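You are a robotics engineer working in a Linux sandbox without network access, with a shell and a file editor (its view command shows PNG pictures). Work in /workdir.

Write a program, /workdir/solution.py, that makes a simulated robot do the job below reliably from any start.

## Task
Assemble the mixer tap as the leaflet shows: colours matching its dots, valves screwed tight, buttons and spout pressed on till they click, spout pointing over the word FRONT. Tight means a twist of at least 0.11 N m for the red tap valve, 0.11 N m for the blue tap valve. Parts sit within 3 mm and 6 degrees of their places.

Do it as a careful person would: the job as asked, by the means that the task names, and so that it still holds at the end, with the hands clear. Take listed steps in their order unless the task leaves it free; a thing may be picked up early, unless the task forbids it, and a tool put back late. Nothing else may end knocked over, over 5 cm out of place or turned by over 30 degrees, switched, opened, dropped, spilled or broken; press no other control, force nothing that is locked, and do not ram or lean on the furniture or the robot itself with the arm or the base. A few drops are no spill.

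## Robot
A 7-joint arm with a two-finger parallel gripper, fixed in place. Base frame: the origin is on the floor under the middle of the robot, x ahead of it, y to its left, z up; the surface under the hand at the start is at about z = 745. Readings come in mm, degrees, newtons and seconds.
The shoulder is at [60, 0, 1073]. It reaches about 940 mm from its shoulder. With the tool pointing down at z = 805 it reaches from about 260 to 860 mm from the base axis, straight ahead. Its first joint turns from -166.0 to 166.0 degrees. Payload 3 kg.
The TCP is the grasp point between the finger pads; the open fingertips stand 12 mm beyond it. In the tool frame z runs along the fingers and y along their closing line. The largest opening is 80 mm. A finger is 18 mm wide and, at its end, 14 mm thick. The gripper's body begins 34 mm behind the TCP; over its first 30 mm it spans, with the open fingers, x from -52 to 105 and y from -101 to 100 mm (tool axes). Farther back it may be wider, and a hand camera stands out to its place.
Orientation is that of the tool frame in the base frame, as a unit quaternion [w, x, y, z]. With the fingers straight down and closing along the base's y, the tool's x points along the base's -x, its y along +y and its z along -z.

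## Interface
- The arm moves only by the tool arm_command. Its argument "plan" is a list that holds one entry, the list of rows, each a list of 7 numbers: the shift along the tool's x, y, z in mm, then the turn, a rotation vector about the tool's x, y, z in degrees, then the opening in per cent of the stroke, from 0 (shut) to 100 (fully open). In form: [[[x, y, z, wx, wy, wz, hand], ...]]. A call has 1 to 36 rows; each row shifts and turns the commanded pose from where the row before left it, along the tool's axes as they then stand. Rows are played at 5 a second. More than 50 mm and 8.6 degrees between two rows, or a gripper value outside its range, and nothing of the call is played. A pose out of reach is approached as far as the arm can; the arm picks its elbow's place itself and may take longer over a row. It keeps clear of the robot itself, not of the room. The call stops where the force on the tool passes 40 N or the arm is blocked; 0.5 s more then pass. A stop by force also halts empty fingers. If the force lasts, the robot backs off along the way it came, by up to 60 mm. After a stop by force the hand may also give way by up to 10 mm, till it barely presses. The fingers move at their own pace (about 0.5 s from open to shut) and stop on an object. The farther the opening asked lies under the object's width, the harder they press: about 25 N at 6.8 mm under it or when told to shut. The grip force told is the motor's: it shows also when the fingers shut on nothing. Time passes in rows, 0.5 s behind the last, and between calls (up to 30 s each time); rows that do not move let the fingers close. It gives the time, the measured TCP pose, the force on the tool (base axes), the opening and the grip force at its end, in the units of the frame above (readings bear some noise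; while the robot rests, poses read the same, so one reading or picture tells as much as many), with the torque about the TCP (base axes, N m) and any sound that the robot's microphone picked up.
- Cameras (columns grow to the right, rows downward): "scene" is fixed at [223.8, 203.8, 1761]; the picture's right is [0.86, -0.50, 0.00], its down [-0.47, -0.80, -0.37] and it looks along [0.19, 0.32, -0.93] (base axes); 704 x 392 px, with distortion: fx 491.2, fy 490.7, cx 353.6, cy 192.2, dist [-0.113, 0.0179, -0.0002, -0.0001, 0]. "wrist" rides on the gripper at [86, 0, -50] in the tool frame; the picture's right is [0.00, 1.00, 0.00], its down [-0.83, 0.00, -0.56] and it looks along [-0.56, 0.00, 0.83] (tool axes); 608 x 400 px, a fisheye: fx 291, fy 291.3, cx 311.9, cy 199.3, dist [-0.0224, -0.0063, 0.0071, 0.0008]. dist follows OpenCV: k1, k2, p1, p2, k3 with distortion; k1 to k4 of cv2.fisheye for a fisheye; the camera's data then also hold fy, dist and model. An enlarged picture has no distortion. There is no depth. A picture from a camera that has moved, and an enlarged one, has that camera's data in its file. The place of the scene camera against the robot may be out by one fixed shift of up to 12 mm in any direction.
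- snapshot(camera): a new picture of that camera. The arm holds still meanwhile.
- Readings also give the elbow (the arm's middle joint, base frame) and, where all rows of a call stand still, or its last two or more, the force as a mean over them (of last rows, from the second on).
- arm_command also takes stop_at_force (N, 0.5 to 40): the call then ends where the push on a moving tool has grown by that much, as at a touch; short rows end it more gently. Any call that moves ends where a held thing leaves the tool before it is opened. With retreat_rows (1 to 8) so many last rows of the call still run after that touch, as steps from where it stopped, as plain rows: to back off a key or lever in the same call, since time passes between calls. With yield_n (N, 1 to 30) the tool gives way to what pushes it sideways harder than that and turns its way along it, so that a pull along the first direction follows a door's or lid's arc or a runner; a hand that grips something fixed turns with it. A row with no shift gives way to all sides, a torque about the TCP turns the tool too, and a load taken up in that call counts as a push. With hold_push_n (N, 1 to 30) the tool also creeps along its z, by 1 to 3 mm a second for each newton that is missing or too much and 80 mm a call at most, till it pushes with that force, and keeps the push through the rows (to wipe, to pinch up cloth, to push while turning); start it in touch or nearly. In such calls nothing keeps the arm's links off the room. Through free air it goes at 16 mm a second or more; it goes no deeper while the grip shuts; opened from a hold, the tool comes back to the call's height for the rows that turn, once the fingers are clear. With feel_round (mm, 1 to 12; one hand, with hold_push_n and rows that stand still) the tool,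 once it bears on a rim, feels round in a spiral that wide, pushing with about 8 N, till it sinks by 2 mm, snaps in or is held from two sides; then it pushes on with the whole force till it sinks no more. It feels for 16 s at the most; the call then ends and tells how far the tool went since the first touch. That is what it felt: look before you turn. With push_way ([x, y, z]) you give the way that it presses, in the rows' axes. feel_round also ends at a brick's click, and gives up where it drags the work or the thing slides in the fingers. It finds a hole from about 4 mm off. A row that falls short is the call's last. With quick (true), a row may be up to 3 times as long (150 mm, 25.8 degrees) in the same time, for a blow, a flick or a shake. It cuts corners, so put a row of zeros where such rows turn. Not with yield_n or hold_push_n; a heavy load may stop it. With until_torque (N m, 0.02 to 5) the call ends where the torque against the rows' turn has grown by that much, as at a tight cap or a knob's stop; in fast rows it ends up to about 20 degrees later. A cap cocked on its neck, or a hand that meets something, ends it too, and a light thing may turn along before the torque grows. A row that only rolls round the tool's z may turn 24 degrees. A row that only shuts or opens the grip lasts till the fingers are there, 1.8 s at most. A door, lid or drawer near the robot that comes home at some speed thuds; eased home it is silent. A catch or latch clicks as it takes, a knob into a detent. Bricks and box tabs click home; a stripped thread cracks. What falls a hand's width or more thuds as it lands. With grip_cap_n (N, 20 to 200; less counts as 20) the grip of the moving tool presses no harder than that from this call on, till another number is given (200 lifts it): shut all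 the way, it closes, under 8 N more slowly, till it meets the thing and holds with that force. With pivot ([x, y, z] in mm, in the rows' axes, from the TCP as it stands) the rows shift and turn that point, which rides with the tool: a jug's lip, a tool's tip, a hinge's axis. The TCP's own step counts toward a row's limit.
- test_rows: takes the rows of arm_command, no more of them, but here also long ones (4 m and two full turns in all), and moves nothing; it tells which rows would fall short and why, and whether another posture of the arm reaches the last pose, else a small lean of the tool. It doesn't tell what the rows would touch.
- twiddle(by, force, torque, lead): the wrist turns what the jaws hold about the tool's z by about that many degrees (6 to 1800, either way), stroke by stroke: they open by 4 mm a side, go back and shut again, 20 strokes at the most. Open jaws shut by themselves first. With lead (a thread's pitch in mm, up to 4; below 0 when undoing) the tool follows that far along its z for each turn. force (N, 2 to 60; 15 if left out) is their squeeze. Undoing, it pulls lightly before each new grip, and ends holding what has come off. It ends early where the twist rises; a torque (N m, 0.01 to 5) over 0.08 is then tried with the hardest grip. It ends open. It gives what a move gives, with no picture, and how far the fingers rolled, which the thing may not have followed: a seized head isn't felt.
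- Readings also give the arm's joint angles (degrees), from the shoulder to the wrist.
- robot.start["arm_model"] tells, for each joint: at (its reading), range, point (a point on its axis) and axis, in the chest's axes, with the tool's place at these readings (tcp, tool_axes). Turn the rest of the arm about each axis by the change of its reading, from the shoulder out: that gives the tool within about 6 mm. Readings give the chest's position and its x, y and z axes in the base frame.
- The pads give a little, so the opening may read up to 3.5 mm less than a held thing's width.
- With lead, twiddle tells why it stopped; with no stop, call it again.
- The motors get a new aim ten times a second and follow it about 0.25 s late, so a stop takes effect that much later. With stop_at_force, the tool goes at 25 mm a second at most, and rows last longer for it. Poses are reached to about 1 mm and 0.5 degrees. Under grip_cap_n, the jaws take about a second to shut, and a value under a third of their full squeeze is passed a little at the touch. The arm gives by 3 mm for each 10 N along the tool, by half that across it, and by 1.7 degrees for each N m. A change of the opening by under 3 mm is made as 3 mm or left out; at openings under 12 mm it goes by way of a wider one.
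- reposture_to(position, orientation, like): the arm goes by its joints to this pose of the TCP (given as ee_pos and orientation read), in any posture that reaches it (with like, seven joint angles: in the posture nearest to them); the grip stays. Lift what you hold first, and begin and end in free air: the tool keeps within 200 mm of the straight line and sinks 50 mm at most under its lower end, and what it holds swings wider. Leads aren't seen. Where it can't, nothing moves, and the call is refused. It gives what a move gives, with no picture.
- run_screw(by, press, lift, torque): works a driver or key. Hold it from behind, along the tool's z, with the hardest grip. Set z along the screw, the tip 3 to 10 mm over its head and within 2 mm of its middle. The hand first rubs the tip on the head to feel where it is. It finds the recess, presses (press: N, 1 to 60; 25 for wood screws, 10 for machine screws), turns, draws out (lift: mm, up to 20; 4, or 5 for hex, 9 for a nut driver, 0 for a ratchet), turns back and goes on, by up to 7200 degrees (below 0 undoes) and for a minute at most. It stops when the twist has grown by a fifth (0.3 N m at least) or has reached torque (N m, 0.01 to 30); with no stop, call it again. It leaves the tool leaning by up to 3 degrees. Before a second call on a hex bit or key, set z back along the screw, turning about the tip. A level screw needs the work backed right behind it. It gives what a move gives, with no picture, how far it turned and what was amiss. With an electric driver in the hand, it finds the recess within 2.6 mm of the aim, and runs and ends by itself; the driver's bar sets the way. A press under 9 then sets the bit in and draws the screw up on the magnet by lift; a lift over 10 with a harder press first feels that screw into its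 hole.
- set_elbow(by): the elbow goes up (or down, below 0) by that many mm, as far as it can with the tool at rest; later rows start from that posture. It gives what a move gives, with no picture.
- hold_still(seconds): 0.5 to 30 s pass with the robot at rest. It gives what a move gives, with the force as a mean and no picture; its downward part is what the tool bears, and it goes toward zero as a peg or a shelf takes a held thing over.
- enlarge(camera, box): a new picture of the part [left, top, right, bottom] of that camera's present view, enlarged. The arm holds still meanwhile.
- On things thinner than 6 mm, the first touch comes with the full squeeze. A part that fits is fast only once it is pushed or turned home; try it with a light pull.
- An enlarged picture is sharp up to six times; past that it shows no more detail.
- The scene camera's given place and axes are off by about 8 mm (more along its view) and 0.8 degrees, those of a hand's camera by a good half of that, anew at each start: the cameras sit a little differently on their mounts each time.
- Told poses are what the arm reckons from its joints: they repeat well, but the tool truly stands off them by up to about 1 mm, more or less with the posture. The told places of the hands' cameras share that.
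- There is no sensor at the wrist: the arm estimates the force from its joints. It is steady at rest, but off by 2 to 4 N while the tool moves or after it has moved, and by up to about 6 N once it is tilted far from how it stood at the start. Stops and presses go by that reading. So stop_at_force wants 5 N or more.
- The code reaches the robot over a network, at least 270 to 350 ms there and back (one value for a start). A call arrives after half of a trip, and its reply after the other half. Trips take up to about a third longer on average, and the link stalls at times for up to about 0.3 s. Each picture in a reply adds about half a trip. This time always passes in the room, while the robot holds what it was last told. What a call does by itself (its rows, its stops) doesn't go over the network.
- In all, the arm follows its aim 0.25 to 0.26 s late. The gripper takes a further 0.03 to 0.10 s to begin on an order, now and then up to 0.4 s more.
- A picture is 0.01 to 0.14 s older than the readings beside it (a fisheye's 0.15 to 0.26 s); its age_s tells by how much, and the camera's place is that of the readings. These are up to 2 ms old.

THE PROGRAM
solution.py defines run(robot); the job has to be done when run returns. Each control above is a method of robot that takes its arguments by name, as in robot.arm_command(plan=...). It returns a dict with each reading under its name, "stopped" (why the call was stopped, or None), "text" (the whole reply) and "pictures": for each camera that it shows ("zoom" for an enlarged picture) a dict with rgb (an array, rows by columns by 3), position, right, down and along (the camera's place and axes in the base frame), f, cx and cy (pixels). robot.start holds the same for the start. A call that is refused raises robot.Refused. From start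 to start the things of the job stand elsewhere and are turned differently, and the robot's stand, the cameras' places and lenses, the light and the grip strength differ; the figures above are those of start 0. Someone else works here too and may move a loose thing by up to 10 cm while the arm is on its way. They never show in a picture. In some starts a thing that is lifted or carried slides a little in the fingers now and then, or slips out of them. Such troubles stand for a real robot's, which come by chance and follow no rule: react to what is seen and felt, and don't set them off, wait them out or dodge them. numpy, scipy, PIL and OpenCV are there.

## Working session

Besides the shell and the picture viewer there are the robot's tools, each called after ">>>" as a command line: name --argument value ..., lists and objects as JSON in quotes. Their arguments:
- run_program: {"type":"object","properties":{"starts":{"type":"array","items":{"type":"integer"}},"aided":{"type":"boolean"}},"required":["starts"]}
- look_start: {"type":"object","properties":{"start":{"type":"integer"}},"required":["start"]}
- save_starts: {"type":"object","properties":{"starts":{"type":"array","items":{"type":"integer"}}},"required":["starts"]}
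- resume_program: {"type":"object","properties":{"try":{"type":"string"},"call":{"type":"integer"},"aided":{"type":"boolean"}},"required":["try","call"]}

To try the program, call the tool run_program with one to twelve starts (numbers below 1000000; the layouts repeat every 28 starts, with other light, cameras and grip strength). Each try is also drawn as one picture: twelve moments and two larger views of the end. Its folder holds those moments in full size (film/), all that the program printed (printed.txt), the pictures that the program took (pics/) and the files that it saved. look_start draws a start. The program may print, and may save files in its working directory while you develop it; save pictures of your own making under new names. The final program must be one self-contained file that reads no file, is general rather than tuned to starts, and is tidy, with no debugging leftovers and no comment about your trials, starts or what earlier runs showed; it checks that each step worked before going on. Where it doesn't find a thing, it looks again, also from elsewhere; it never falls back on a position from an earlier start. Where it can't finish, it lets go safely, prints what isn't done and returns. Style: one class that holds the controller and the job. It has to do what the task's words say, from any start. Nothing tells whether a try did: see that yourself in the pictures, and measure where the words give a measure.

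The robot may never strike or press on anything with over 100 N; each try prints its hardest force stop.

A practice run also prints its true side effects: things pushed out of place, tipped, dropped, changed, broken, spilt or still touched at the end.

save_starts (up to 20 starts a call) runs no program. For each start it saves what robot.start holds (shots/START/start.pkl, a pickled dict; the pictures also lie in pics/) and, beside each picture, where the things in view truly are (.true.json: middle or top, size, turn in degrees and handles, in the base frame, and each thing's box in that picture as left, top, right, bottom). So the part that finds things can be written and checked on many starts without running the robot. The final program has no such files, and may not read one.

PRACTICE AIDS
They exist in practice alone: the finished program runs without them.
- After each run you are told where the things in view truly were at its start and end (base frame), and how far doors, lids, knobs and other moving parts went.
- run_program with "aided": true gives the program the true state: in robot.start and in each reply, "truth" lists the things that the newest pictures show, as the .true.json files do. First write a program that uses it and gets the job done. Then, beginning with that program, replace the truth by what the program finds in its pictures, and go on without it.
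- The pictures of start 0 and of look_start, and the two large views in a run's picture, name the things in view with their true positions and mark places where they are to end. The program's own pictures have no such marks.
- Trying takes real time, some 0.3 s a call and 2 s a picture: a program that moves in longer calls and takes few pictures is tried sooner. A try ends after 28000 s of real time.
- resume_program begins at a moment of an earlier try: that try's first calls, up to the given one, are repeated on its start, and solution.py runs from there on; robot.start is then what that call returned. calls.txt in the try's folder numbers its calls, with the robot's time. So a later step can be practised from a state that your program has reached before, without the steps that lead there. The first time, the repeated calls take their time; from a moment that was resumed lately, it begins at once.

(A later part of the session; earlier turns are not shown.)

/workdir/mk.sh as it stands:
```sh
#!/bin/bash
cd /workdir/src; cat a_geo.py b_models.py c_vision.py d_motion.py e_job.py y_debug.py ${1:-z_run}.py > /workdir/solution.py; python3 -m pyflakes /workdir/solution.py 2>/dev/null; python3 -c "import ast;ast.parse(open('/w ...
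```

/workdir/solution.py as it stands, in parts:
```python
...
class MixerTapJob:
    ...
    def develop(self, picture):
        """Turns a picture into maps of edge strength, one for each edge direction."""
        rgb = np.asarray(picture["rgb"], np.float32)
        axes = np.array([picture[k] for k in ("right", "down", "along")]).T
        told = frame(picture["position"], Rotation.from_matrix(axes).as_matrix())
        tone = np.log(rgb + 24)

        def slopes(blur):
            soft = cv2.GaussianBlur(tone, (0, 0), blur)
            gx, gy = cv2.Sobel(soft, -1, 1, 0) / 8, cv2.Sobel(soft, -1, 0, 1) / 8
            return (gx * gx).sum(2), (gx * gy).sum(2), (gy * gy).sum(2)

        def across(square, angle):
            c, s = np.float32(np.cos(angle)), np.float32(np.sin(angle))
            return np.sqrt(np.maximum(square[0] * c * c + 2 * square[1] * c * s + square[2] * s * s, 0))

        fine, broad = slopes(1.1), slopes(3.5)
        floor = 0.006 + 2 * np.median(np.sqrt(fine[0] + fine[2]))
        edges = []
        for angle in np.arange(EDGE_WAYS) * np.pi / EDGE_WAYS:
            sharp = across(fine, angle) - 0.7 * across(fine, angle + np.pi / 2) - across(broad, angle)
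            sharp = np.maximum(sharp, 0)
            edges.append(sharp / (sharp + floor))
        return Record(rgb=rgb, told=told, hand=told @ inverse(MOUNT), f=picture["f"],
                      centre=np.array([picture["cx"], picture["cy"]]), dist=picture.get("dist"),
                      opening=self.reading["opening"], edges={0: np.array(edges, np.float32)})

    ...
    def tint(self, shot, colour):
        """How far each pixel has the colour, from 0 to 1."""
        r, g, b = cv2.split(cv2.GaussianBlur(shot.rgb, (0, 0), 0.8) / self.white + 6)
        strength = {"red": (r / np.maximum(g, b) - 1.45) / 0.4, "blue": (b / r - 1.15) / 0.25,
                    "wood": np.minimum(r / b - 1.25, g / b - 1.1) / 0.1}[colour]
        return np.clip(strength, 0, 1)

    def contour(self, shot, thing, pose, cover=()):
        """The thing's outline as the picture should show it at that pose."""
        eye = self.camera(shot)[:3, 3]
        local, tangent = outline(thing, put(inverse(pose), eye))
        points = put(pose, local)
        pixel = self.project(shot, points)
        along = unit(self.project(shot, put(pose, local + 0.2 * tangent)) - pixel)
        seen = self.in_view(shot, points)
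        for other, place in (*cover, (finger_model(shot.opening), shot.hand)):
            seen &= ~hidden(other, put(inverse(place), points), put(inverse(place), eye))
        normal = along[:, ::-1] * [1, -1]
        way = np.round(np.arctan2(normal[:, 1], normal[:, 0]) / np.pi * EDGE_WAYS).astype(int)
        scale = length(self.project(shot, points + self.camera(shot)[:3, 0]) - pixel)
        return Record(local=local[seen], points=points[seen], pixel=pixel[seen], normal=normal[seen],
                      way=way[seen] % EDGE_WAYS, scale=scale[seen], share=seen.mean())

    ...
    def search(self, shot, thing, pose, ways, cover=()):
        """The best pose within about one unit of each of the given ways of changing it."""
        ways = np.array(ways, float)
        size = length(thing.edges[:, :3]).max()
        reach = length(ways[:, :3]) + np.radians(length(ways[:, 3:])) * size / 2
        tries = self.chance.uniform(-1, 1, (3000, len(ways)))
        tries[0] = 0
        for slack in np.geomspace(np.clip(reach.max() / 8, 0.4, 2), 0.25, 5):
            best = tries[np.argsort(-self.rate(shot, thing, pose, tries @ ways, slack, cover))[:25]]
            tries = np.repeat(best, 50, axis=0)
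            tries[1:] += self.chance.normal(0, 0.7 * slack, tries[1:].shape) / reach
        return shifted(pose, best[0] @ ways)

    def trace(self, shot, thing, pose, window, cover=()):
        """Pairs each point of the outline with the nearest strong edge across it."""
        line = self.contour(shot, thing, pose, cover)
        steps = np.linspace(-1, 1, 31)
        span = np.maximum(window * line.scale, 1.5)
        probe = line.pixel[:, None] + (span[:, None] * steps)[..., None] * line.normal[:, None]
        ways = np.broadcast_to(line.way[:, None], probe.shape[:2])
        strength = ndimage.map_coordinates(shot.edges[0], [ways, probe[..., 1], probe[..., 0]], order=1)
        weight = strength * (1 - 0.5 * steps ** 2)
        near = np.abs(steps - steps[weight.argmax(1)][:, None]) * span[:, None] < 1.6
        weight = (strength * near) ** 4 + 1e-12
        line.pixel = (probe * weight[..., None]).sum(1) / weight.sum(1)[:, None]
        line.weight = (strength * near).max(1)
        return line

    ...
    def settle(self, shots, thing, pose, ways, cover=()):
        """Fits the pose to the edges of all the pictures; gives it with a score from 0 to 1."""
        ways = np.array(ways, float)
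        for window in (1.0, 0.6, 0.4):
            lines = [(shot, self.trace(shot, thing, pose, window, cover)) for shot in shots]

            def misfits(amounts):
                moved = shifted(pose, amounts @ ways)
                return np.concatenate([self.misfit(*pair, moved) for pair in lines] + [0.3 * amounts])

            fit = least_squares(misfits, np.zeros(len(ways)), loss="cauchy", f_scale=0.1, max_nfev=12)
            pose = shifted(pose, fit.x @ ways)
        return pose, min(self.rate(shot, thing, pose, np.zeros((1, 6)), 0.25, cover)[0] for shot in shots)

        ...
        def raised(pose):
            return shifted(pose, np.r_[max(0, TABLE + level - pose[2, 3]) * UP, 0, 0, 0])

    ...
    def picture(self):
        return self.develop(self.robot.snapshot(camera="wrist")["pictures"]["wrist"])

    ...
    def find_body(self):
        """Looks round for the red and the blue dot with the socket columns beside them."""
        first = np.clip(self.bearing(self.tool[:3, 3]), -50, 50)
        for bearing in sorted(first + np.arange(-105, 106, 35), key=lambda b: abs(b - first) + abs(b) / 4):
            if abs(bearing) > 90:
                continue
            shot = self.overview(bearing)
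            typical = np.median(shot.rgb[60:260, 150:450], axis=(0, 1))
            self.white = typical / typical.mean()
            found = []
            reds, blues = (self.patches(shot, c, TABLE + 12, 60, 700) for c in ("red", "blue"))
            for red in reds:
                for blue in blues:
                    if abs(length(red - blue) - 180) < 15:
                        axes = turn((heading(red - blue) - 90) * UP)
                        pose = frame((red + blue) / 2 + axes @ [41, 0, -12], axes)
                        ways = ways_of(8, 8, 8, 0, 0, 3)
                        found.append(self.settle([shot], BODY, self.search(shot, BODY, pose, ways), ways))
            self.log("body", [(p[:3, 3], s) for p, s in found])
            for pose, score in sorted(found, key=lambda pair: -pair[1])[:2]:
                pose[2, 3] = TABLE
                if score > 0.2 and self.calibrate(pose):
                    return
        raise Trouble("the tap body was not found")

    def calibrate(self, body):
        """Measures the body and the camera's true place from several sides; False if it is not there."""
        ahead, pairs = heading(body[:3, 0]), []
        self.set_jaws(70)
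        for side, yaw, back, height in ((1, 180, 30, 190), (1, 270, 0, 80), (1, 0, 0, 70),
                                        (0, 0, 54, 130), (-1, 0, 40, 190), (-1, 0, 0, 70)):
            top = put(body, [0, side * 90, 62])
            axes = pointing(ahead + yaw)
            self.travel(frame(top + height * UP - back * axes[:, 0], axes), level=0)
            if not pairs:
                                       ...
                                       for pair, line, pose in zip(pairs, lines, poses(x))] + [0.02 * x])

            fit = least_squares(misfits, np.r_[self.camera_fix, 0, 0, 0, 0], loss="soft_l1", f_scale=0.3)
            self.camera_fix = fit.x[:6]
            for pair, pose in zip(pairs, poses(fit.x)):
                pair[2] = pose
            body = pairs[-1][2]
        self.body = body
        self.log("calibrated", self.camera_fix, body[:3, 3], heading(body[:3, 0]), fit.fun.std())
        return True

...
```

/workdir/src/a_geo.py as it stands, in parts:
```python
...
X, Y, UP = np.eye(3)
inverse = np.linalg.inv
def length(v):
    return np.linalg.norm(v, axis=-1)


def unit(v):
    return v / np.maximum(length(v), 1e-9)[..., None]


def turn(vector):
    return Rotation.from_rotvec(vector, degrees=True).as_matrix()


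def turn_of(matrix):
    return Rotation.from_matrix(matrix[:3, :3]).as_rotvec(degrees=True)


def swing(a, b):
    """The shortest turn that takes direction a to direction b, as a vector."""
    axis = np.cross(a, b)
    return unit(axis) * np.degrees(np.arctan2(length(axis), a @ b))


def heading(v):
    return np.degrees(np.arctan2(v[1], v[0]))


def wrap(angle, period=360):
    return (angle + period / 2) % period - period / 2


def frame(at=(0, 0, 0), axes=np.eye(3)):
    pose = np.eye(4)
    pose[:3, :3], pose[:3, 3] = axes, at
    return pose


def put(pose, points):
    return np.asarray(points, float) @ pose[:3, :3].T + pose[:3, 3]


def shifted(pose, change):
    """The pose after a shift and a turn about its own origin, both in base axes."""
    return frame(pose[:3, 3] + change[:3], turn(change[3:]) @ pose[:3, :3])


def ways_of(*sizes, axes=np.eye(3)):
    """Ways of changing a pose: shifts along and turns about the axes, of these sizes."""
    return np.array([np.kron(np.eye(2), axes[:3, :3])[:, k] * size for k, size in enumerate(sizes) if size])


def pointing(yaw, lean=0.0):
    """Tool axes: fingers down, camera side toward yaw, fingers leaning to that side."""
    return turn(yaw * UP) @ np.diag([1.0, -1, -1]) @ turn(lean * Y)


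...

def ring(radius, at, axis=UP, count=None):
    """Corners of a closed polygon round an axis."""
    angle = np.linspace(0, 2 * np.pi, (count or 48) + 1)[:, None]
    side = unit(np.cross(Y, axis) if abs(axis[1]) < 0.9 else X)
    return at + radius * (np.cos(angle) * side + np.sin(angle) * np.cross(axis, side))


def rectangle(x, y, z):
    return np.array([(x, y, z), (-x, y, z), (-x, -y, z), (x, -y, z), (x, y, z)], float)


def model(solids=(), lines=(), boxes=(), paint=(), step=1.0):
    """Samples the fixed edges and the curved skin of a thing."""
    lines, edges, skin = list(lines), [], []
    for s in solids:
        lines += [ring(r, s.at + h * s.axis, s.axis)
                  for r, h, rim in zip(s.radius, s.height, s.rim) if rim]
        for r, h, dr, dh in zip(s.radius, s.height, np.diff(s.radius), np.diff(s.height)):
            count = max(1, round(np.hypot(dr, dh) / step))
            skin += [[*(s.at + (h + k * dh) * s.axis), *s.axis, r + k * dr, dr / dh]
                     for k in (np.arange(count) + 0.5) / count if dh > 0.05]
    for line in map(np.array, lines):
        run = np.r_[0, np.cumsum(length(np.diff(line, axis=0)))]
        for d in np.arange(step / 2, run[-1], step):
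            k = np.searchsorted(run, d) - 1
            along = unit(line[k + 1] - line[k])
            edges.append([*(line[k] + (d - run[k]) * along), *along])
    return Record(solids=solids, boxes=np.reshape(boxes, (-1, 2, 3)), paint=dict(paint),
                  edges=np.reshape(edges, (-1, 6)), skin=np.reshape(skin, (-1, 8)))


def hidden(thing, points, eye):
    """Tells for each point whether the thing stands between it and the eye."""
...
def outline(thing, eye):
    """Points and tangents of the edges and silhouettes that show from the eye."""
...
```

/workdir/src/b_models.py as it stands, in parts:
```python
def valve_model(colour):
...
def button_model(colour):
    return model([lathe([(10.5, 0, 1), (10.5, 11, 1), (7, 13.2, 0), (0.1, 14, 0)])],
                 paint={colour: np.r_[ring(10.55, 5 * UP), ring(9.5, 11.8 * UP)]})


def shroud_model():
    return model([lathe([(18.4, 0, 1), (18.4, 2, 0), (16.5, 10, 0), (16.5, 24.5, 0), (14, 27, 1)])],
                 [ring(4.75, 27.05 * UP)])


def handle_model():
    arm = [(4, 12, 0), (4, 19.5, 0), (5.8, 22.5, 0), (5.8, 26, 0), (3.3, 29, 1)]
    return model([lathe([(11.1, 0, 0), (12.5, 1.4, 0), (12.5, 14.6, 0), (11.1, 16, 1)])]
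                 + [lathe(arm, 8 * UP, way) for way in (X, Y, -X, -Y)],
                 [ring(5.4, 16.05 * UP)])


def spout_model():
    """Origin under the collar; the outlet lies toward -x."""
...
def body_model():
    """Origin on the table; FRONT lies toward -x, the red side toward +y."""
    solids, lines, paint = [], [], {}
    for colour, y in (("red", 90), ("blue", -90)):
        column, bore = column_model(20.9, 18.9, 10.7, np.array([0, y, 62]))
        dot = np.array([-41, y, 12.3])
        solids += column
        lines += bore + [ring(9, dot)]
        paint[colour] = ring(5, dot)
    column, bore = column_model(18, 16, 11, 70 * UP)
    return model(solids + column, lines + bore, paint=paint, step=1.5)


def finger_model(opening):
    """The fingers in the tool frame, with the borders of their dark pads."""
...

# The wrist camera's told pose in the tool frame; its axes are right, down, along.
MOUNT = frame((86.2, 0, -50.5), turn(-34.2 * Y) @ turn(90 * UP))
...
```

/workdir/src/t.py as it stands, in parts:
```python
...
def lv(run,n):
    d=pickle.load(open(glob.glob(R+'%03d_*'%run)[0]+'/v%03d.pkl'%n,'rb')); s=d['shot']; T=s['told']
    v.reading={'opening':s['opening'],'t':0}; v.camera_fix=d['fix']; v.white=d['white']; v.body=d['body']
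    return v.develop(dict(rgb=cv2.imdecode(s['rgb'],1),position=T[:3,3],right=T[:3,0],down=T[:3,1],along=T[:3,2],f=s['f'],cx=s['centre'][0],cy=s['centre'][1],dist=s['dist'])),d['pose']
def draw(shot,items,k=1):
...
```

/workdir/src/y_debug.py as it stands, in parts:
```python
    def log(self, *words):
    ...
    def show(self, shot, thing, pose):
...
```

```bash
cd /workdir; cp -r src dev/src_v1; cd src; python3 - <<'E'
s=open('a_geo.py').read()
s=s.replace('''def heading(v):''','''def angle(a, b):
    return np.degrees(np.arccos(np.clip(a @ b, -1, 1)))


def heading(v):''')
s=s.replace('''    return unit(axis) * np.degrees(np.arctan2(length(axis), a @ b))
''','''    return unit(axis) * angle(a, b)
''').replace('''    axis = np.cross(a, b)
    return unit(axis) * angle(a, b)
''','''    return unit(np.cross(a, b)) * angle(a, b)
''')
s=s.replace('''def wrap(angle, period=360):
    return (angle + period / 2) % period - period / 2
''','''def wrap(degrees, period=360):
    return (degrees + period / 2) % period - period / 2
''')
s=s.replace('''def ways_of(*sizes, axes=np.eye(3)):
    """Ways of changing a pose: shifts along and turns about the axes, of these sizes."""
    return np.array([np.kron(np.eye(2), axes[:3, :3])[:, k] * size for k, size in enumerate(sizes) if size])
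''','''def raised(pose, height):
    return frame(pose[:3, 3] + height * UP, pose[:3, :3])


def ways_of(*sizes, axes=np.eye(3), pivot=(0, 0, 0)):
    """Ways of changing a pose: shifts along the axes and turns about them, of these sizes.
    The turns go round the pivot, which is counted from the pose's origin."""
    both = np.kron(np.eye(2), axes[:3, :3])
    ways = np.array([both[:, k] * size for k, size in enumerate(sizes) if size])
    ways[:, :3] += np.cross(pivot, np.radians(ways[:, 3:]))
    return ways
''')
s=s.replace('''def ring(radius, at, axis=UP, count=None):
    """Corners of a closed polygon round an axis."""
    angle = np.linspace(0, 2 * np.pi, (count or 48) + 1)[:, None]
    side = unit(np.cross(Y, axis) if abs(axis[1]) < 0.9 else X)
    return at + radius * (np.cos(angle) * side + np.sin(angle) * np.cross(axis, side))


def rectangle(x, y, z):
    return np.array([(x, y, z), (-x, y, z), (-x, -y, z), (x, -y, z), (x, y, z)], float)
''','''def ring(radius, at, axis=UP, count=48):
    """Corners of a closed polygon round an axis."""
    arc = np.linspace(0, 2 * np.pi, count + 1)[:, None]
    side = unit(np.cross(Y, axis) if abs(axis[1]) < 0.9 else X)
    return at + radius * (np.cos(arc) * side + np.sin(arc) * np.cross(axis, side))


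def lid(low, high):
    """A grid of points on the top of a box."""
    xs, ys = (np.linspace(a, b, int((b - a) / 8) + 2) for a, b in zip(low[:2], high[:2]))
    return np.array([(x, y, high[2]) for x in xs for y in ys])
''')
s=s.replace('''    """Samples the fixed edges and the curved skin of a thing."""''','''    """Samples the fixed edges, the curved skin and the hull of a thing."""''')
s=s.replace('''    return Record(solids=solids, boxes=np.reshape(boxes, (-1, 2, 3)), paint=dict(paint),
                  edges=np.reshape(edges, (-1, 6)), skin=np.reshape(skin, (-1, 8)))
''','''    edges, skin = np.reshape(edges, (-1, 6)), np.reshape(skin, (-1, 8))
    hull = np.concatenate([edges[::4, :3], *(ring(s[6], s[:3], s[3:6], 12) for s in skin[::4]),
                           *(lid(*box) for box in boxes)])
    return Record(solids=solids, boxes=np.reshape(boxes, (-1, 2, 3)), paint=dict(paint), edges=edges, skin=skin,
                  hull=hull, middle=(hull.min(0) + hull.max(0)) / 2, size=np.ptp(hull, axis=0).max())
''')
open('a_geo.py','w').write(s)

s=open('b_models.py').read()
s=s.replace('''    return model(solids + column, lines + bore, paint=paint, step=1.5)
''','''    boxes = [((-55, -140, 0), (55, 140, 12)), ((-21, -111, 12), (21, 111, 37)), ((-12, -70, 37), (12, 70, 54))]
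    return model(solids + column, lines + bore, boxes, paint, step=1.5)
''')
a=s.index("# The wrist camera's told pose")
s=s[:a]+'''def hand_boxes(opening):
    """Boxes in the tool frame that hold the hand, its camera and the wrist, with a margin."""
    boxes = [((-24, -105, -112), (24, 105, -32)), ((-56, -20, -91), (-24, 20, -46)),
             ((70, -16, -90), (108, 16, -34)), ((24, -16, -90), (70, 16, -55)),
             ((-47, -47, -150), (47, 47, -105)), ((-95, -95, -260), (95, 95, -150))]
    for width, inner, outer, back, front in ((9.2, -1, 16, -6, 12.7), (11, 2, 26, -20, -6), (13, 8, 40, -32, -20)):
        boxes += [((-width, side * (opening / 2 + inner), back), (width, side * (opening / 2 + outer), front))
                  for side in (1, -1)]
    return np.sort(np.array(boxes, float), axis=1)


def corners(boxes):
    return np.array([box[pick, range(3)] for box in boxes for pick in np.ndindex(2, 2, 2)])


def stance(thing, tilt):
    """The pose in which the thing rests on the origin when it is tilted that far about its x axis."""
    axes = turn(tilt * X)
    return frame(-np.r_[(axes @ thing.middle)[:2], (thing.hull @ axes[2]).min()], axes)


# The wrist camera's told pose in the tool frame; its axes are right, down, along.
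MOUNT = frame((86.2, 0, -50.5), turn(-34.2 * Y) @ turn(90 * UP))
EDGE_WAYS = 12
SHOULDER = np.array([60, 0, 1073])
TABLE = 745
BOARD = 26
BODY = body_model()
# Toward this side of straight ahead the hand leans when it turns a fallen part upright.
SLANT = -50

# seat: height on the body; rest: height on the holder; grip: the TCP's place in an upright part and
# width: the opening there; waist: where a fallen part is gripped; entry and halt: how far above its
# seat it meets the tap and stops sliding on; period: symmetry of turning; tilts: how it may lie.
KINDS = {
    "valve": dict(holder=0, seat=62, rest=0, grip=(0, 0, 20.5), width=18.4, waist=15, entry=18, halt=5.5,
                  period=60, tilts=(99,)),
    "shroud": dict(holder=0, seat=62, rest=0, grip=(0, 0, 23), width=33, waist=18, entry=52, halt=0,
                   period=0, tilts=(0, 94, 180)),
    "handle": dict(holder=1, seat=89, rest=2, grip=(0, 0, 13), width=57.3, waist=8, entry=25, halt=0,
                   period=90, tilts=(0,)),
    "button": dict(holder=0, seat=106, rest=0, grip=(0, 0, 13.5), width=20.2, waist=7, entry=10, halt=6,
                   period=0, tilts=(0, 90, 180)),
    "spout": dict(holder=1, seat=70, rest=0, grip=(-54, 0, 103), width=21.4, waist=52, entry=18, halt=1,
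                  period=360, tilts=(92, -92)),
}


def parts():
    """The parts in the leaflet's order."""
    shroud, handle = shroud_model(), handle_model()
    sides = (("red", 1), ("blue", -1))
    listed = ([(f"{colour} valve", side, valve_model(colour)) for colour, side in sides]
              + [(f"{colour} side's shroud", side, shroud) for colour, side in sides]
              + [(f"{colour} side's handle", side, handle) for colour, side in sides]
              + [(f"{colour} button", side, button_model(colour)) for colour, side in sides]
              + [("spout", 0, spout_model())])
    return [Record(name=name, kind=name.split()[-1], side=side, model=thing, pose=None, stray=False,
                   leads=[], misses=[], done=False, **KINDS[name.split()[-1]]) for name, side, thing in listed]


class Trouble(Exception):
    """A step did not work out."""


class MixerTapJob:
    def __init__(self, robot):
        self.robot = robot
        self.chance = np.random.default_rng(1)
        self.camera_fix = np.zeros(6)
        self.white = np.ones(3, np.float32)
        self.reading = robot.start
        self.lens = self.develop(robot.start["pictures"]["wrist"])
        self.tool = self.measured()
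        self.jaws = 80.0
        self.snapped = False
        self.body = None
        self.ahead = 0.0
        self.boards = []
        self.pulled = 0.0
        self.held = None
        self.parts = parts()
'''
open('b_models.py','w').write(s)
E
cat > c_vision.py <<'E'

    # ---------------------------------------------------------------- seeing

    def develop(self, picture):
        """Turns a picture into maps of edge strength, one for each edge direction."""
        rgb = np.asarray(picture["rgb"], np.uint8)
        axes = np.array([picture[k] for k in ("right", "down", "along")]).T
        told = frame(picture["position"], Rotation.from_matrix(axes).as_matrix())
        tone = np.log(rgb.astype(np.float32) + 24)

        def slopes(blur):
            soft = cv2.GaussianBlur(tone, (0, 0), blur)
            gx, gy = cv2.Sobel(soft, -1, 1, 0) / 8, cv2.Sobel(soft, -1, 0, 1) / 8
            return (gx * gx).sum(2), (gx * gy).sum(2), (gy * gy).sum(2)

        def across(square, way):
            c, s = np.float32(np.cos(way)), np.float32(np.sin(way))
            return np.sqrt(np.maximum(square[0] * c * c + 2 * square[1] * c * s + square[2] * s * s, 0))

        fine, broad = slopes(1.1), slopes(3.5)
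        floor = 0.006 + 2 * np.median(np.sqrt(fine[0] + fine[2]))
        edges = []
        for way in np.arange(EDGE_WAYS) * np.pi / EDGE_WAYS:
            sharp = np.maximum(across(fine, way) - 0.7 * across(fine, way + np.pi / 2) - across(broad, way), 0)
            edges.append(np.uint8(255 * sharp / (sharp + floor) + 0.5))
        return Record(rgb=rgb, told=told, hand=told @ inverse(MOUNT), f=picture["f"], dist=picture.get("dist"),
                      centre=np.array([picture["cx"], picture["cy"]]), extent=np.array(rgb.shape[1::-1]),
                      edges=np.array(edges), spread=0, widened=None,
                      fingers=finger_model(self.reading["opening"]))

    def camera(self, shot, fix=None):
        fix = self.camera_fix if fix is None else fix
        return shot.told @ frame(fix[:3], turn(fix[3:]))

    def eye(self, shot):
        return self.camera(shot)[:3, 3]

    @staticmethod
    def fisheye(shot, off_axis):
        return off_axis * np.polyval([*shot.dist[::-1], 1], off_axis ** 2)

    def project(self, shot, points, fix=None):
        v = put(inverse(self.camera(shot, fix)), points)
        if shot.dist is None:
            return shot.centre + shot.f * v[..., :2] / np.maximum(v[..., 2:], 1)
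        off_axis = np.arctan2(length(v[..., :2]), v[..., 2])[..., None]
        return shot.centre + shot.f * unit(v[..., :2]) * self.fisheye(shot, off_axis)

    def ground(self, shot, pixels, height):
        """The points at that height which the pixels show."""
        offset = (pixels - shot.centre) / shot.f
        if shot.dist is not None:
            table = np.linspace(0, 1.4, 200)
            offset = unit(offset) * np.tan(np.interp(length(offset), self.fisheye(shot, table), table))[:, None]
        rays = np.c_[offset, np.ones(len(offset))] @ self.camera(shot)[:3, :3].T
        return self.eye(shot) + rays * (height - self.eye(shot)[2]) / np.minimum(rays[:, 2:], -0.05)

    def in_view(self, shot, points):
        pixel = self.project(shot, points)
        return ((pixel > 3) & (pixel < shot.extent - 4)).all(-1)

    def tint(self, shot, colour):
        """How far each pixel has the colour, from 0 to 1."""
        r, g, b = cv2.split(cv2.GaussianBlur(shot.rgb, (0, 0), 0.8) / self.white + 6)
        if colour == "wood":
            return np.clip(np.minimum(r / b - 1.25, g / b - 1.1) / 0.1, 0, 1)
        return np.clip((r / np.maximum(g, b) - 1.45) / 0.4 if colour == "red" else (b / r - 1.15) / 0.25, 0, 1)

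    def patches(self, shot, colour, height, least, most):
        """Rectangles round the patches of a colour, taken to lie at that height, with sides in range."""
        mask = np.uint8(self.tint(shot, colour) > 0.5)
        if colour == "wood":
            mask = cv2.morphologyEx(mask, cv2.MORPH_OPEN, np.ones((5, 5), np.uint8))
        found = []
        for border in cv2.findContours(mask, cv2.RETR_EXTERNAL, cv2.CHAIN_APPROX_NONE)[0]:
            middle, sides, yaw = cv2.minAreaRect(np.float32(self.ground(shot, border[:, 0], height)[:, :2]))
            if least < min(sides) and max(sides) < most:
                half = np.r_[sides, 0] / 2
                found.append(Record(at=np.r_[middle, height],
                                    hull=put(frame([*middle, height], turn(yaw * UP)), lid(-half, half))))
        return found

    def contour(self, shot, thing, pose, cover=()):
        """The thing's outline as the picture should show it at that pose."""
        eye = self.eye(shot)
        local, tangent = outline(thing, put(inverse(pose), eye))
        points = put(pose, local)
        pixel = self.project(shot, points)
        along = unit(self.project(shot, put(pose, local + 0.2 * tangent)) - pixel)
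        seen = self.in_view(shot, points)
        for other, place in (*cover, (shot.fingers, shot.hand)):
            if other is not thing:
                seen &= ~hidden(other, put(inverse(place), points), put(inverse(place), eye))
        normal = along[:, ::-1] * [1, -1]
        way = np.round(np.arctan2(normal[:, 1], normal[:, 0]) / np.pi * EDGE_WAYS).astype(int)
        scale = length(self.project(shot, points + self.camera(shot)[:3, 0]) - pixel)
        return Record(local=local[seen], points=points[seen], pixel=pixel[seen], normal=normal[seen],
                      way=way[seen] % EDGE_WAYS, scale=scale[seen], share=seen.mean())

    def rate(self, shot, thing, pose, changes, slack, cover=(), most=260, share=0.0):
        """Rates changes of the pose, from 0 to 1, by the edges that lie within slack of the outline."""
        line = self.contour(shot, thing, pose, cover)
        if len(line.way) < 12 or line.share < share:
            return np.zeros(len(changes))
        spread = max(1, int(2 ** np.round(np.log2(slack * np.median(line.scale)))))
        if spread != shot.spread:
            disc = cv2.getStructuringElement(cv2.MORPH_ELLIPSE, (2 * (spread // 2) + 1,) * 2)
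            shot.widened = np.array([cv2.GaussianBlur(cv2.dilate(e, disc), (0, 0), spread / 2) for e in shot.edges])
            shot.spread = spread

        def pixels(points, some):
            moved = points + some[:, None, :3]
            if some[:, 3:].any():
                moved += np.cross(np.radians(some[:, None, 3:]), points - pose[:3, 3])
            at = np.clip(self.project(shot, moved) + 0.5, 0, shot.extent - 1).astype(int)
            return at[..., 1], at[..., 0]

        picked = np.linspace(0, len(line.way) - 1, min(most, len(line.way))).astype(int)
        score = np.concatenate([shot.widened[(line.way[picked], *pixels(line.points[picked], some))].mean(1)
                                for some in np.array_split(changes, len(changes) // 500 + 1)]) / 255
        eye = put(inverse(pose), self.eye(shot))
        for colour, spots in thing.paint.items():
            spots = put(pose, spots[~hidden(thing, spots, eye) & self.in_view(shot, put(pose, spots))][::2])
            if len(spots):
                score *= 0.4 + 0.6 * np.minimum(2 * self.tint(shot, colour)[pixels(spots, changes)].mean(1), 1)
        return score

    def search(self, shot, thing, pose, ways, cover=()):
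        """The best pose within about one unit of each of the given ways of changing it."""
        reach = length(ways[:, :3]) + np.radians(length(ways[:, 3:])) * thing.size / 3
        tries = self.chance.uniform(-1, 1, (3000, len(ways)))
        tries[0] = 0
        for slack in np.geomspace(np.clip(reach.max() / 8, 0.4, 2), 0.25, 5):
            best = tries[np.argsort(-self.rate(shot, thing, pose, tries @ ways, slack, cover))[:25]]
            tries = np.repeat(best, 50, axis=0)
            tries[1:] += self.chance.normal(0, 0.7 * slack, tries[1:].shape) / np.minimum(reach, 6)
        return shifted(pose, best[0] @ ways)

    def trace(self, shot, thing, pose, window, cover=()):
        """Pairs each point of the outline with the nearest strong edge across it."""
        line = self.contour(shot, thing, pose, cover)
        steps = np.linspace(-1, 1, 31)
        span = np.maximum(window * line.scale, 1.5)
        probe = line.pixel[:, None] + (span[:, None] * steps)[..., None] * line.normal[:, None]
        ways = np.broadcast_to(line.way[:, None], probe.shape[:2])
        strength = ndimage.map_coordinates(shot.edges, [ways, probe[..., 1], probe[..., 0]], float, order=1) / 255
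        peak = steps[(strength * (1 - 0.5 * steps ** 2)).argmax(1)]
        strength *= np.abs(steps - peak[:, None]) * span[:, None] < 1.6
        weight = strength ** 4 + 1e-12
        line.pixel = (probe * weight[..., None]).sum(1) / weight.sum(1)[:, None]
        line.weight = strength.max(1)
        return line

    def misfit(self, shot, line, pose, fix=None):
        gap = self.project(shot, put(pose, line.local), fix) - line.pixel
        return (gap * line.normal).sum(1) / line.scale * line.weight

    def settle(self, shots, thing, pose, ways, cover=()):
        """Fits the pose to the edges of all the pictures; gives it with a score from 0 to 1."""
        for window in (1.0, 0.6, 0.4):
            lines = [(shot, self.trace(shot, thing, pose, window, cover)) for shot in shots]

            def misfits(amounts):
                moved = shifted(pose, amounts @ ways)
                return np.concatenate([self.misfit(*pair, moved) for pair in lines] + [0.3 * amounts])

            fit = least_squares(misfits, np.zeros(len(ways)), loss="cauchy", f_scale=0.1, max_nfev=12)
            pose = shifted(pose, fit.x @ ways)
        return pose, np.mean([self.rate(shot, thing, pose, np.zeros((1, 6)), 0.25, cover) for shot in shots])

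    def match(self, shot, thing, pose, ways, cover=()):
        return self.settle([shot], thing, self.search(shot, thing, pose, ways, cover), ways, cover)

    def leeway(self, thing, pose, shift, tilt, depth=0, shot=None):
        """Ways of moving a thing freely about its middle, and along a picture's line of sight."""
        middle = put(pose, thing.middle)
        tilt *= min(1, 80 / thing.size)
        round_part = all(abs(s.axis[2]) == 1 for s in thing.solids)
        ways = ways_of(shift, shift, shift, tilt, tilt, 0 if round_part else tilt, axes=pose,
                       pivot=middle - pose[:3, 3])
        return np.vstack([ways, np.r_[depth * unit(middle - self.eye(shot)), 0, 0, 0]]) if depth else ways

    def scan(self, shot, thing, rest, middle, span, period):
        """Finds a thing that rests in a given way round a point; gives (pose, score) pairs, the best first."""
        step = max(2.5, thing.size / 45)
        yaws = np.arange(0, max(period, 1), min(15, np.degrees(3.5 * step / thing.size)))
        tiles = max(1, round(span / max(40, thing.size / 2.5)))
        across = np.arange(-span / tiles, span / tiles, step)
        changes = np.array([[x, y, 0, 0, 0, 0] for x in across for y in across])
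        rough = []
        for i, j in np.ndindex(tiles, tiles):
            tile = middle + span * ((2 * np.array([i, j, 0]) + 1) / tiles - 1) * [1, 1, 0]
            for yaw in yaws:
                pose = frame(tile, turn(yaw * UP)) @ rest
                score = self.rate(shot, thing, pose, changes, 0.7 * step, most=70, share=0.4)
                for _ in range(2):
                    rough.append((score.max(), shifted(pose, changes[score.argmax()])))
                    score[length(changes - changes[score.argmax()]) < 20] = 0
        tried, found = [], []
        for _, pose in sorted(rough, key=lambda pair: -pair[0]):
            if len(tried) < 6 and all(length(pose[:3, 3] - p[:3, 3]) > 3 * step
                                      or length(turn_of(inverse(p) @ pose)) > 30 for p in tried):
                tried.append(pose)
                ways = ways_of(2 * step, 2 * step, 0, 0, 0, period and min(15, np.degrees(4 * step / thing.size)),
                               pivot=pose[:3, :3] @ thing.middle)
                pose, score = self.match(shot, thing, pose, ways)
                found.append((pose, score * min(1, self.contour(shot, thing, pose).share / 0.7)))
        return sorted(found, key=lambda pair: -pair[1])
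E
cat > d_motion.py <<'E'

    # ---------------------------------------------------------------- moving

    def measured(self):
        axes = Rotation.from_quat(np.roll(self.reading["orientation"], -1)).as_matrix()
        return frame(self.reading["ee_pos"], axes)

    def note(self, reply):
        """Keeps the readings of a reply and listens for a snap; gives the reason if the call was stopped."""
        self.reading = {**self.reading, **reply}
        self.snapped |= any(word in line for line in reply["text"].splitlines()
                            if line.startswith("heard") for word in ("snap", "click"))
        return reply["stopped"]

    def play(self, poses, **options):
        """Takes the tool through the poses; gives the reason if it was stopped."""
        for first in range(0, len(poses), 36):
            chain = [self.tool, *poses[first:first + 36]]
            steps = [inverse(a) @ b for a, b in zip(chain, chain[1:])]
            rows = [[*map(float, np.r_[s[:3, 3], turn_of(s)]), float(self.jaws / 0.8)] for s in steps]
            stopped = self.note(self.robot.arm_command(plan=[rows], **options))
            if "out of reach" in self.reading["text"]:
                stopped = stopped or "out of reach"
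            self.tool = self.measured() if stopped else chain[-1]
            if self.held and self.reading["opening"] < 3:
                self.lose([pose[:3, 3] for pose in chain])
            if stopped:
                return stopped
        return None

    def lose(self, track):
        """Notes where to look for the part that has slipped out on this track."""
        part, here = self.held.part, self.tool[:3, 3]
        self.held = part.pose = None
        passed = track[:np.argmin(length(track - here)) + 1]
        spot = next(p for p in passed if length(p - here) < 110 or p is passed[-1])
        part.leads = [np.r_[spot[:2], TABLE]]
        if length((self.seat_of(part)[:3, 3] - here)[:2]) < 70:
            part.leads.insert(0, "seat")
        raise Trouble(f"the {part.name} slipped out of the fingers")

    @staticmethod
    def bearing(point):
        return heading(point - SHOULDER)

    def path(self, start, goal, pace):
        """Poses that ease from start to goal and keep the last joint within its range."""
        def split(pose):
            tilt, middle = swing(-UP, pose[:3, 2]), self.bearing(pose[:3, 3]) + 225
            return np.r_[pose[:3, 3], tilt, middle + wrap(heading(turn(-tilt) @ pose[:3, 0]) - middle)]

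        a, b = split(start), split(goal)
        rows = max(length(b[:3] - a[:3]) / pace, (length(b[3:6] - a[3:6]) + abs(b[6] - a[6])) / 8.2)
        weights = np.ones(int(rows) + 1) if rows < 1.5 else np.r_[0.3, 0.7, np.ones(int(rows) - 1), 0.7, 0.3]
        states = a + (b - a) * np.cumsum(weights / weights.sum())[:, None]
        return [frame(s[:3], turn(s[3:6]) @ pointing(s[6])) for s in states]

    def move(self, *goals, pace=45.0, **options):
        poses = []
        for goal in goals:
            poses += poses[-1:] + self.path(poses[-1] if poses else self.tool, goal, pace)
        return self.play(poses, **options)

    def rise(self, height, **options):
        return self.move(raised(self.tool, height), **options)

    def feel_to(self, goal):
        """Goes slowly toward the goal; True if the tool met something."""
        return bool(self.move(goal, pace=8, stop_at_force=14))

    def travel(self, goal):
        """Goes to the goal, or over it, at a level above everything that stands on the table."""
        level = TABLE + 165 + (self.held.part.model.size * 0.8 if self.held else 15)
        lifted, over = (raised(pose, max(0, level - pose[2, 3])) for pose in (self.tool, goal))
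        stopped = self.move(*([lifted, over] if lifted[2, 3] > self.tool[2, 3] + 1 else [over]))
        if stopped:
            raise Trouble(f"the arm was stopped on its way: {stopped}")

    def set_jaws(self, opening):
        self.jaws = float(np.clip(opening, 0, 80))
        self.play([self.tool])
        return self.reading["opening"]

    def push(self):
        """The upward force on the resting tool."""
        self.note(self.robot.hold_still(seconds=0.5))
        return self.reading["force"][2]

    def reachable(self, pose):
        """Whether the wrist stays within the arm's length and the last joint within its range."""
        arm = pose[:3, 3] - 207 * pose[:3, 2] - SHOULDER
        along = arm @ pose[:3, 2]
        yaw = heading(turn(swing(pose[:3, 2], -UP)) @ pose[:3, 0])
        return (np.hypot(along, np.sqrt(arm @ arm - along ** 2) - 88) < 708
                and abs(wrap(yaw - self.bearing(pose[:3, 3]) - 45)) > 11)

    def close_up(self, point, span):
        """An enlarged picture of all that lies within span of the point."""
        self.lens.told = self.tool @ MOUNT
        half = min(self.lens.f * np.arctan2(span, length(point - self.eye(self.lens))), self.lens.extent[1] / 2)
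        middle = np.clip(self.project(self.lens, point), half, self.lens.extent - half)
        self.note(self.robot.enlarge(camera="wrist", box=[int(v) for v in (*(middle - half), *(middle + half))]))
        return self.develop(self.reading["pictures"]["zoom"])

    def look_down(self, point, span, aside=0.0):
        """An enlarged picture from above the point, or from so far to its left."""
        outward = self.bearing(point)
        eye = np.r_[point[:2], max(point[2], TABLE + 16) + 265] + aside * turn(outward * UP) @ Y
        for lean in range(28, 72, 4):
            axes = pointing(outward, lean)
            goal = frame(eye - axes @ MOUNT[:3, 3], axes)
            if self.reachable(goal):
                self.travel(goal)
                return self.close_up(point, span)
        raise Trouble("a place to look at is out of reach")

    def overview(self, bearing):
        """A wide picture of the table in that direction."""
        self.travel(frame(SHOULDER + turn(bearing * UP) @ [490, 0, 15], pointing(bearing + 180)))
        self.note(self.robot.snapshot(camera="wrist"))
        return self.develop(self.reading["pictures"]["wrist"])
E
cat > e_job.py <<'E'

    # ---------------------------------------------------------------- finding

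    def find_body(self):
        """Looks round for the red and the blue dot with the socket columns beside them."""
        first = np.clip(self.bearing(self.tool[:3, 3]), -50, 50)
        bearings = [b for b in first + np.arange(-140, 141, 17.5) if abs(b) < 90]
        for bearing in sorted(bearings, key=lambda b: abs(b - first) + abs(b) / 4 + 99 * (round(b - first) % 35 > 0)):
            shot = self.overview(bearing)
            typical = np.median(shot.rgb[60:260, 150:450], axis=(0, 1))
            self.white = np.float32(typical / typical.mean())
            found = []
            reds, blues = ([p.at for p in self.patches(shot, c, TABLE + 12, 6, 36)] for c in ("red", "blue"))
            for red in reds:
                for blue in blues:
                    if abs(length(red - blue) - 180) < 15:
                        axes = turn((heading(red - blue) - 90) * UP)
                        pose = frame((red + blue) / 2 + axes @ [41, 0, -12], axes)
                        found.append(self.match(shot, BODY, pose, ways_of(8, 8, 8, 0, 0, 3)))
            self.log("body", [(p[:3, 3], s) for p, s in found])
            for pose, score in sorted(found, key=lambda pair: -pair[1])[:2]:
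                if score > 0.3 and self.calibrate(raised(pose, TABLE - pose[2, 3])):
                    return
        raise Trouble("the tap body was not found")

    def calibrate(self, body):
        """Measures the body and the camera's true place from several sides; False if it is not there."""
        ahead, pairs = heading(body[:3, 0]), []
        self.jaws = 70.0
        for side, yaw, back, height in ((1, 180, 30, 190), (1, 270, 0, 90), (1, 0, 0, 90),
                                        (0, 0, 54, 130), (-1, 0, 40, 190), (-1, 0, 0, 90)):
            top = put(body, [0, side * 90, 62])
            axes = pointing(ahead + yaw)
            if self.move(frame(top + height * UP - back * axes[:, 0], axes)):
                return False
            if not pairs:
                shot = self.close_up(self.tool[:3, 3], 56)
                fingers = Record(**vars(shot.fingers))
                pose, score = self.match(shot, fingers, shot.hand, ways_of(11, 11, 11))
                self.log("fingers", score, self.show(shot, fingers, pose))
                self.camera_fix[:3] += (shot.hand - pose)[:3, 3] @ shot.told[:3, :3]
                pairs.append([shot, fingers, shot.hand])
            shot = self.close_up(top - 18 * UP, 62 if side else 115)
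            span = 14 if len(pairs) == 1 else 6
            pose, score = self.match(shot, BODY, body, ways_of(span, span, 3, 0, 0, 1.5))
            self.log("view", pose[:3, 3], score, self.show(shot, BODY, pose))
            if score > 0.3:
                pairs.append([shot, BODY, pose])
                body = frame([*pose[:2, 3], TABLE], body[:3, :3])
            elif len(pairs) == 1:
                return False
        if len(pairs) < 5:
            return False
        for window in (0.8, 0.8, 0.5, 0.4):
            lines = [self.trace(shot, thing, pose, window) for shot, thing, pose in pairs]

            def poses(x):
                moved = shifted(body, np.r_[x[6:9], 0, 0, x[9]])
                return [moved if thing is BODY else pose for _, thing, pose in pairs]

            def misfits(x):
                return np.concatenate([self.misfit(pair[0], line, pose, x[:6])
                                       for pair, line, pose in zip(pairs, lines, poses(x))] + [0.02 * x])

            fit = least_squares(misfits, np.r_[self.camera_fix, 0, 0, 0, 0], loss="soft_l1", f_scale=0.3)
            self.camera_fix = fit.x[:6]
            for pair, pose in zip(pairs, poses(fit.x)):
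                pair[2] = pose
            body = pairs[-1][2]
        self.body, self.ahead = body, heading(body[:3, 0])
        self.log("calibrated", self.camera_fix, body[:3, 3], self.ahead, fit.fun.std())
        return True

    def seat_of(self, part):
        return self.body @ frame([0, part.side * 90, part.seat])

    def find_boards(self, aside):
        """Finds the wooden holders and counts the coloured things on each."""
        shot = self.overview(self.bearing(self.body[:3, 3]) + aside)
        level = self.body[2, 3] + BOARD
        spots = [p.at for c in ("red", "blue") for p in self.patches(shot, c, level + 10, 4, 50)]
        self.boards = [b for b in self.patches(shot, "wood", level, 90, 300) if length(b.at - SHOULDER) < 1050]
        for board in self.boards:
            board.coloured = sum(length(board.at - spot) < 110 for spot in spots)
        self.log("boards", [(b.at, b.coloured) for b in self.boards])

    def survey(self, board, holder):
        """Looks at a board from above and notes where the parts of that holder stand on it."""
        for _ in range(3):
            shot = self.look_down(board.at, 155, self.chance.uniform(-25, 25))
            tops = self.patches(shot, "wood", board.at[2], 70, 300)
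            if not tops:
                break
            before, top = board.at, min(tops, key=lambda t: length(t.at - board.at))
            board.at, board.hull = top.at, top.hull
            if length(board.at - before) < 35:
                break
        waiting = [p for p in self.parts if not p.done and p.holder == holder]
        scans, options = {}, []
        for part in waiting:
            if id(part.model) not in scans:
                rest = frame(np.r_[-part.model.middle[:2], part.rest])
                scans[id(part.model)] = self.scan(shot, part.model, rest, board.at, 105, part.period)
                self.log("scan", part.name, [(p[:3, 3], s) for p, s in scans[id(part.model)][:3]],
                         self.show(shot, part.model, scans[id(part.model)][0][0]))
            options += [(score, pose, part) for pose, score in scans[id(part.model)] if score > 0.3]
            part.pose, part.stray = None, False
        for _, pose, part in sorted(options, key=lambda option: -option[0]):
            if part.pose is None and not self.ruled_out(part, pose):
                part.pose = pose
        return shot

    def ruled_out(self, part, pose):
        """Whether another part is known to stand there, or closer looks have twice found nothing there."""
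        at = put(pose, part.model.middle)
        return (sum(length(at - miss) < 6 for miss in part.misses) > 1
                or any(length(at - put(p.pose, p.model.middle)) < 14 for p in self.parts
                       if p is not part and p.pose is not None and not p.done))

    def look_around(self, part, lead):
        """Looks for the part round a point of the table, however it lies, or upright at its seat."""
        thing = part.model
        if isinstance(lead, str):
            middle, span = self.seat_of(part)[:3, 3], 10
            rests = [(frame(4 * UP), part.period)]
        else:
            middle, span = lead + 8 * UP, 125
            rests = [(stance(thing, tilt), 360 if tilt % 180 else part.period) for tilt in part.tilts]
        shot = self.look_down(middle, max(span + 45, 1.2 * thing.size + 30), self.chance.uniform(20, 45))
        found = [self.match(shot, thing, pose, self.leeway(thing, pose, 1.5, 8, 18, shot))
                 for rest, period in rests for pose, _ in self.scan(shot, thing, rest, middle, span, period)[:3]]
        found = [(pose, score) for pose, score in found if not self.ruled_out(part, pose)
                 and self.contour(shot, thing, pose).share > 0.6]
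        for pose, score in sorted(found, key=lambda pair: -pair[1])[:3]:
            self.log("stray?", pose[:3, 3], pose[:3, 2], score, self.show(shot, thing, pose))
            if score < 0.26:
                break
            other = self.look_down(put(pose, thing.middle), 25 + 0.65 * thing.size, -90)
            pose = self.search(other, thing, pose, self.leeway(thing, pose, 1.5, 8, 16, shot))
            pose, score = self.settle([shot, other], thing, pose, self.leeway(thing, pose, 2, 5))
            self.log("stray!", pose[:3, 3], pose[:3, 2], score, self.show(other, thing, pose))
            if score > 0.33 and put(pose, thing.hull)[:, 2].min() > TABLE - 5:
                part.pose, part.stray = pose, True
                return other
        return None

    def find(self, part):
        """Finds the part where it was left, on a holder, or anywhere on the table; gives the picture."""
        table = [put(self.body, [x, y, 0]) for x in (10, -180) for y in (220, -220, 0, 430, -430)]
        if part.leads and not isinstance(part.leads[-1], str):
            table.sort(key=lambda spot: length(spot - part.leads[-1]))
        for lead in [*part.leads, "holders", 0, "holders", *table, "seat", 20, "holders", -20, "holders", *table]:
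            try:
                if isinstance(lead, int):
                    self.find_boards(lead)
                elif isinstance(lead, str) and lead == "holders":
                    for board in sorted(self.boards, key=lambda b: b.coloured, reverse=not part.holder)[:3]:
                        shot = self.survey(board, part.holder)
                        if part.pose is not None:
                            return shot
                else:
                    shot = self.look_around(part, lead)
                    if shot:
                        return shot
            except Trouble as trouble:
                print(f"While looking for the {part.name}: {trouble}")
        return None

    # ---------------------------------------------------------------- taking

    def obstacles(self, part, near):
        """Points that fill all that is known to stand near a place, but for the part itself."""
        points = np.concatenate([put(self.body, BODY.hull), *(board.hull for board in self.boards),
                                 *(put(p.pose, p.model.hull) for p in self.parts
                                   if p is not part and p.pose is not None)])
        points = points[length((points - near)[:, :2]) < 260]
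        points = np.concatenate([points - drop * UP for drop in (0, 14, 28, 45, 70, 95)])
        return points[points[:, 2] > TABLE]

    def clear(self, tool, opening, obstacles):
        boxes, local = hand_boxes(opening), put(inverse(tool), obstacles)
        return (put(tool, corners(boxes))[:, 2].min() > self.body[2, 3]
                and not any(((local > low) & (local < high)).all(1).any() for low, high in boxes))

    def grasp_options(self, part, pose):
        """Lists the ways of gripping the part as (cost, yaw, lean)."""
        up, outward = pose[:3, 2], self.bearing(pose[:3, 3])
        if angle(up, UP) < 30:
            own = heading(pose[:3, 0]) if part.period else outward
            wish = {"valve": outward - 70, "handle": outward - 70, "spout": own}.get(part.kind, outward)
            leans = range(0, 46, 3) if part.stray or not part.holder else [0]
            return [(lean * (3 if part.period else 1) + abs(wrap(yaw - wish)) / 8, yaw, lean)
                    for yaw in own + np.arange(0, 360, min(part.period, 180) or 15) for lean in leans]
        yaws = heading(-up) + np.array([0, 180]) if angle(up, UP) < 150 else outward + SLANT + np.arange(0, 360, 15)
        options = [(10 + lean + abs(wrap(yaw - outward - SLANT)) / 20, yaw, lean)
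                   for yaw in yaws for lean in range(0, 37, 6)]
        if part.kind != "handle" and abs(wrap(yaws[0] - outward + 65)) < 45:
            options += [(0, yaws[0], 49), (1, yaws[0], 45)]
        return options

    def grasp_for(self, part, pose, grip=None):
        """The handiest tool pose that grips the part, within reach and clear of all else; or None."""
        tilt = angle(pose[:3, 2], UP)
        at = put(pose, grip or (part.grip if tilt < 30 else part.waist * UP))
        slope = turn(swing(UP, pose[:3, 2]) * (6 < tilt < 30))
        obstacles = self.obstacles(part, at)
        for _, yaw, lean in sorted(self.grasp_options(part, pose)):
            for height in lean / 14 + np.arange(3) if tilt < 30 else np.arange(3, 9):
                tool = frame(at + height * UP, slope @ pointing(yaw, lean))
                if not (self.reachable(tool) and self.reachable(raised(tool, 140))):
                    break
                if self.clear(tool, part.width + 14, obstacles):
                    return tool
        return None

    def grip(self, part, shot, grip=None):
        """Closes on the part after a second look from close by."""
        thing, pose = part.model, part.pose
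        tool = self.grasp_for(part, pose, grip)
        self.jaws = part.width + 14
        self.travel(tool)
        if self.feel_to(raised(tool, 48)):
            raise Trouble(f"something is in the way to the {part.name}")
        near = self.close_up(put(pose, thing.middle), 22 + 0.45 * thing.size)
        spin = part.period and min(4, 200 / thing.size)
        ways = self.leeway(thing, pose, 3, 4) if part.stray else ways_of(4, 4, 0, 0, 0, spin)
        again, score = self.match(near, thing, pose, ways)
        self.log("near", again[:3, 3] - pose[:3, 3], score, self.show(near, thing, again))
        if score < 0.28 or length(again[:3, 3] - pose[:3, 3]) > 5:
            part.misses.append(put(pose, thing.middle))
            raise Trouble(f"the {part.name} is not where it was seen")
        ways = self.leeway(thing, pose, 1, 3) if part.stray else ways_of(1, 1, 1, 0, 0, spin)
        options = [self.settle([shot, near], thing, start, ways) for start in (pose, again)]
        pose, score = max(options, key=lambda pair: pair[1])
        self.log("both", pose[:3, 3], heading(pose[:3, 0]), pose[:3, 2], score)
        planned, tool = tool, self.grasp_for(part, pose, grip)
        if tool is None or length(turn_of(inverse(planned) @ tool)) > 8:
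            tool = frame(planned[:3, 3] + pose[:3, 3] - part.pose[:3, 3], planned[:3, :3])
        goal = frame(self.tool[:3, 3] + tool[:3, 3] - near.hand[:3, 3], tool[:3, :3])
        if self.move(raised(goal, 36), goal, pace=8, stop_at_force=14):
            raise Trouble(f"the fingers met something beside the {part.name}")
        width = self.set_jaws(0)
        self.log("width", width, "lean", angle(tool[:3, 2], -UP), "yaw", wrap(heading(tool[:3, 0]) - self.ahead))
        if width < 6 or abs(width - part.width) > 3.5 and angle(pose[:3, 2], UP) < 30:
            raise Trouble(f"the fingers missed the {part.name}")
        self.held = Record(part=part, pose=inverse(tool) @ pose, origin=pose)

    def pull_holder(self, part):
        """Draws the spout's holder nearer, by the spout, until the part on it is within reach."""
        spout, grip = self.parts[-1], (-95, 0, 103)
        spout.stray = True
        if part.stray or not part.holder or spout.pose is None or self.grasp_for(spout, spout.pose, grip) is None:
            raise Trouble(f"the hand can't get at the {part.name}")
        spout.stray = False

    def slide_holder(self, distance):
        before = self.tool[:3, 3]
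        self.move(shifted(self.tool, np.r_[-distance * self.body[:3, 0], 0, 0, 0]), pace=8, stop_at_force=25)
        shift = (self.tool[:3, 3] - before) * [1, 1, 0]
        self.pulled -= shift @ self.body[:3, 0]
        board = min(self.boards, key=lambda b: length(b.at - before))
        board.at, board.hull = board.at + shift, board.hull + shift
        self.held.origin = self.tool @ self.held.pose
E
echo
```

```text
(no output)
```

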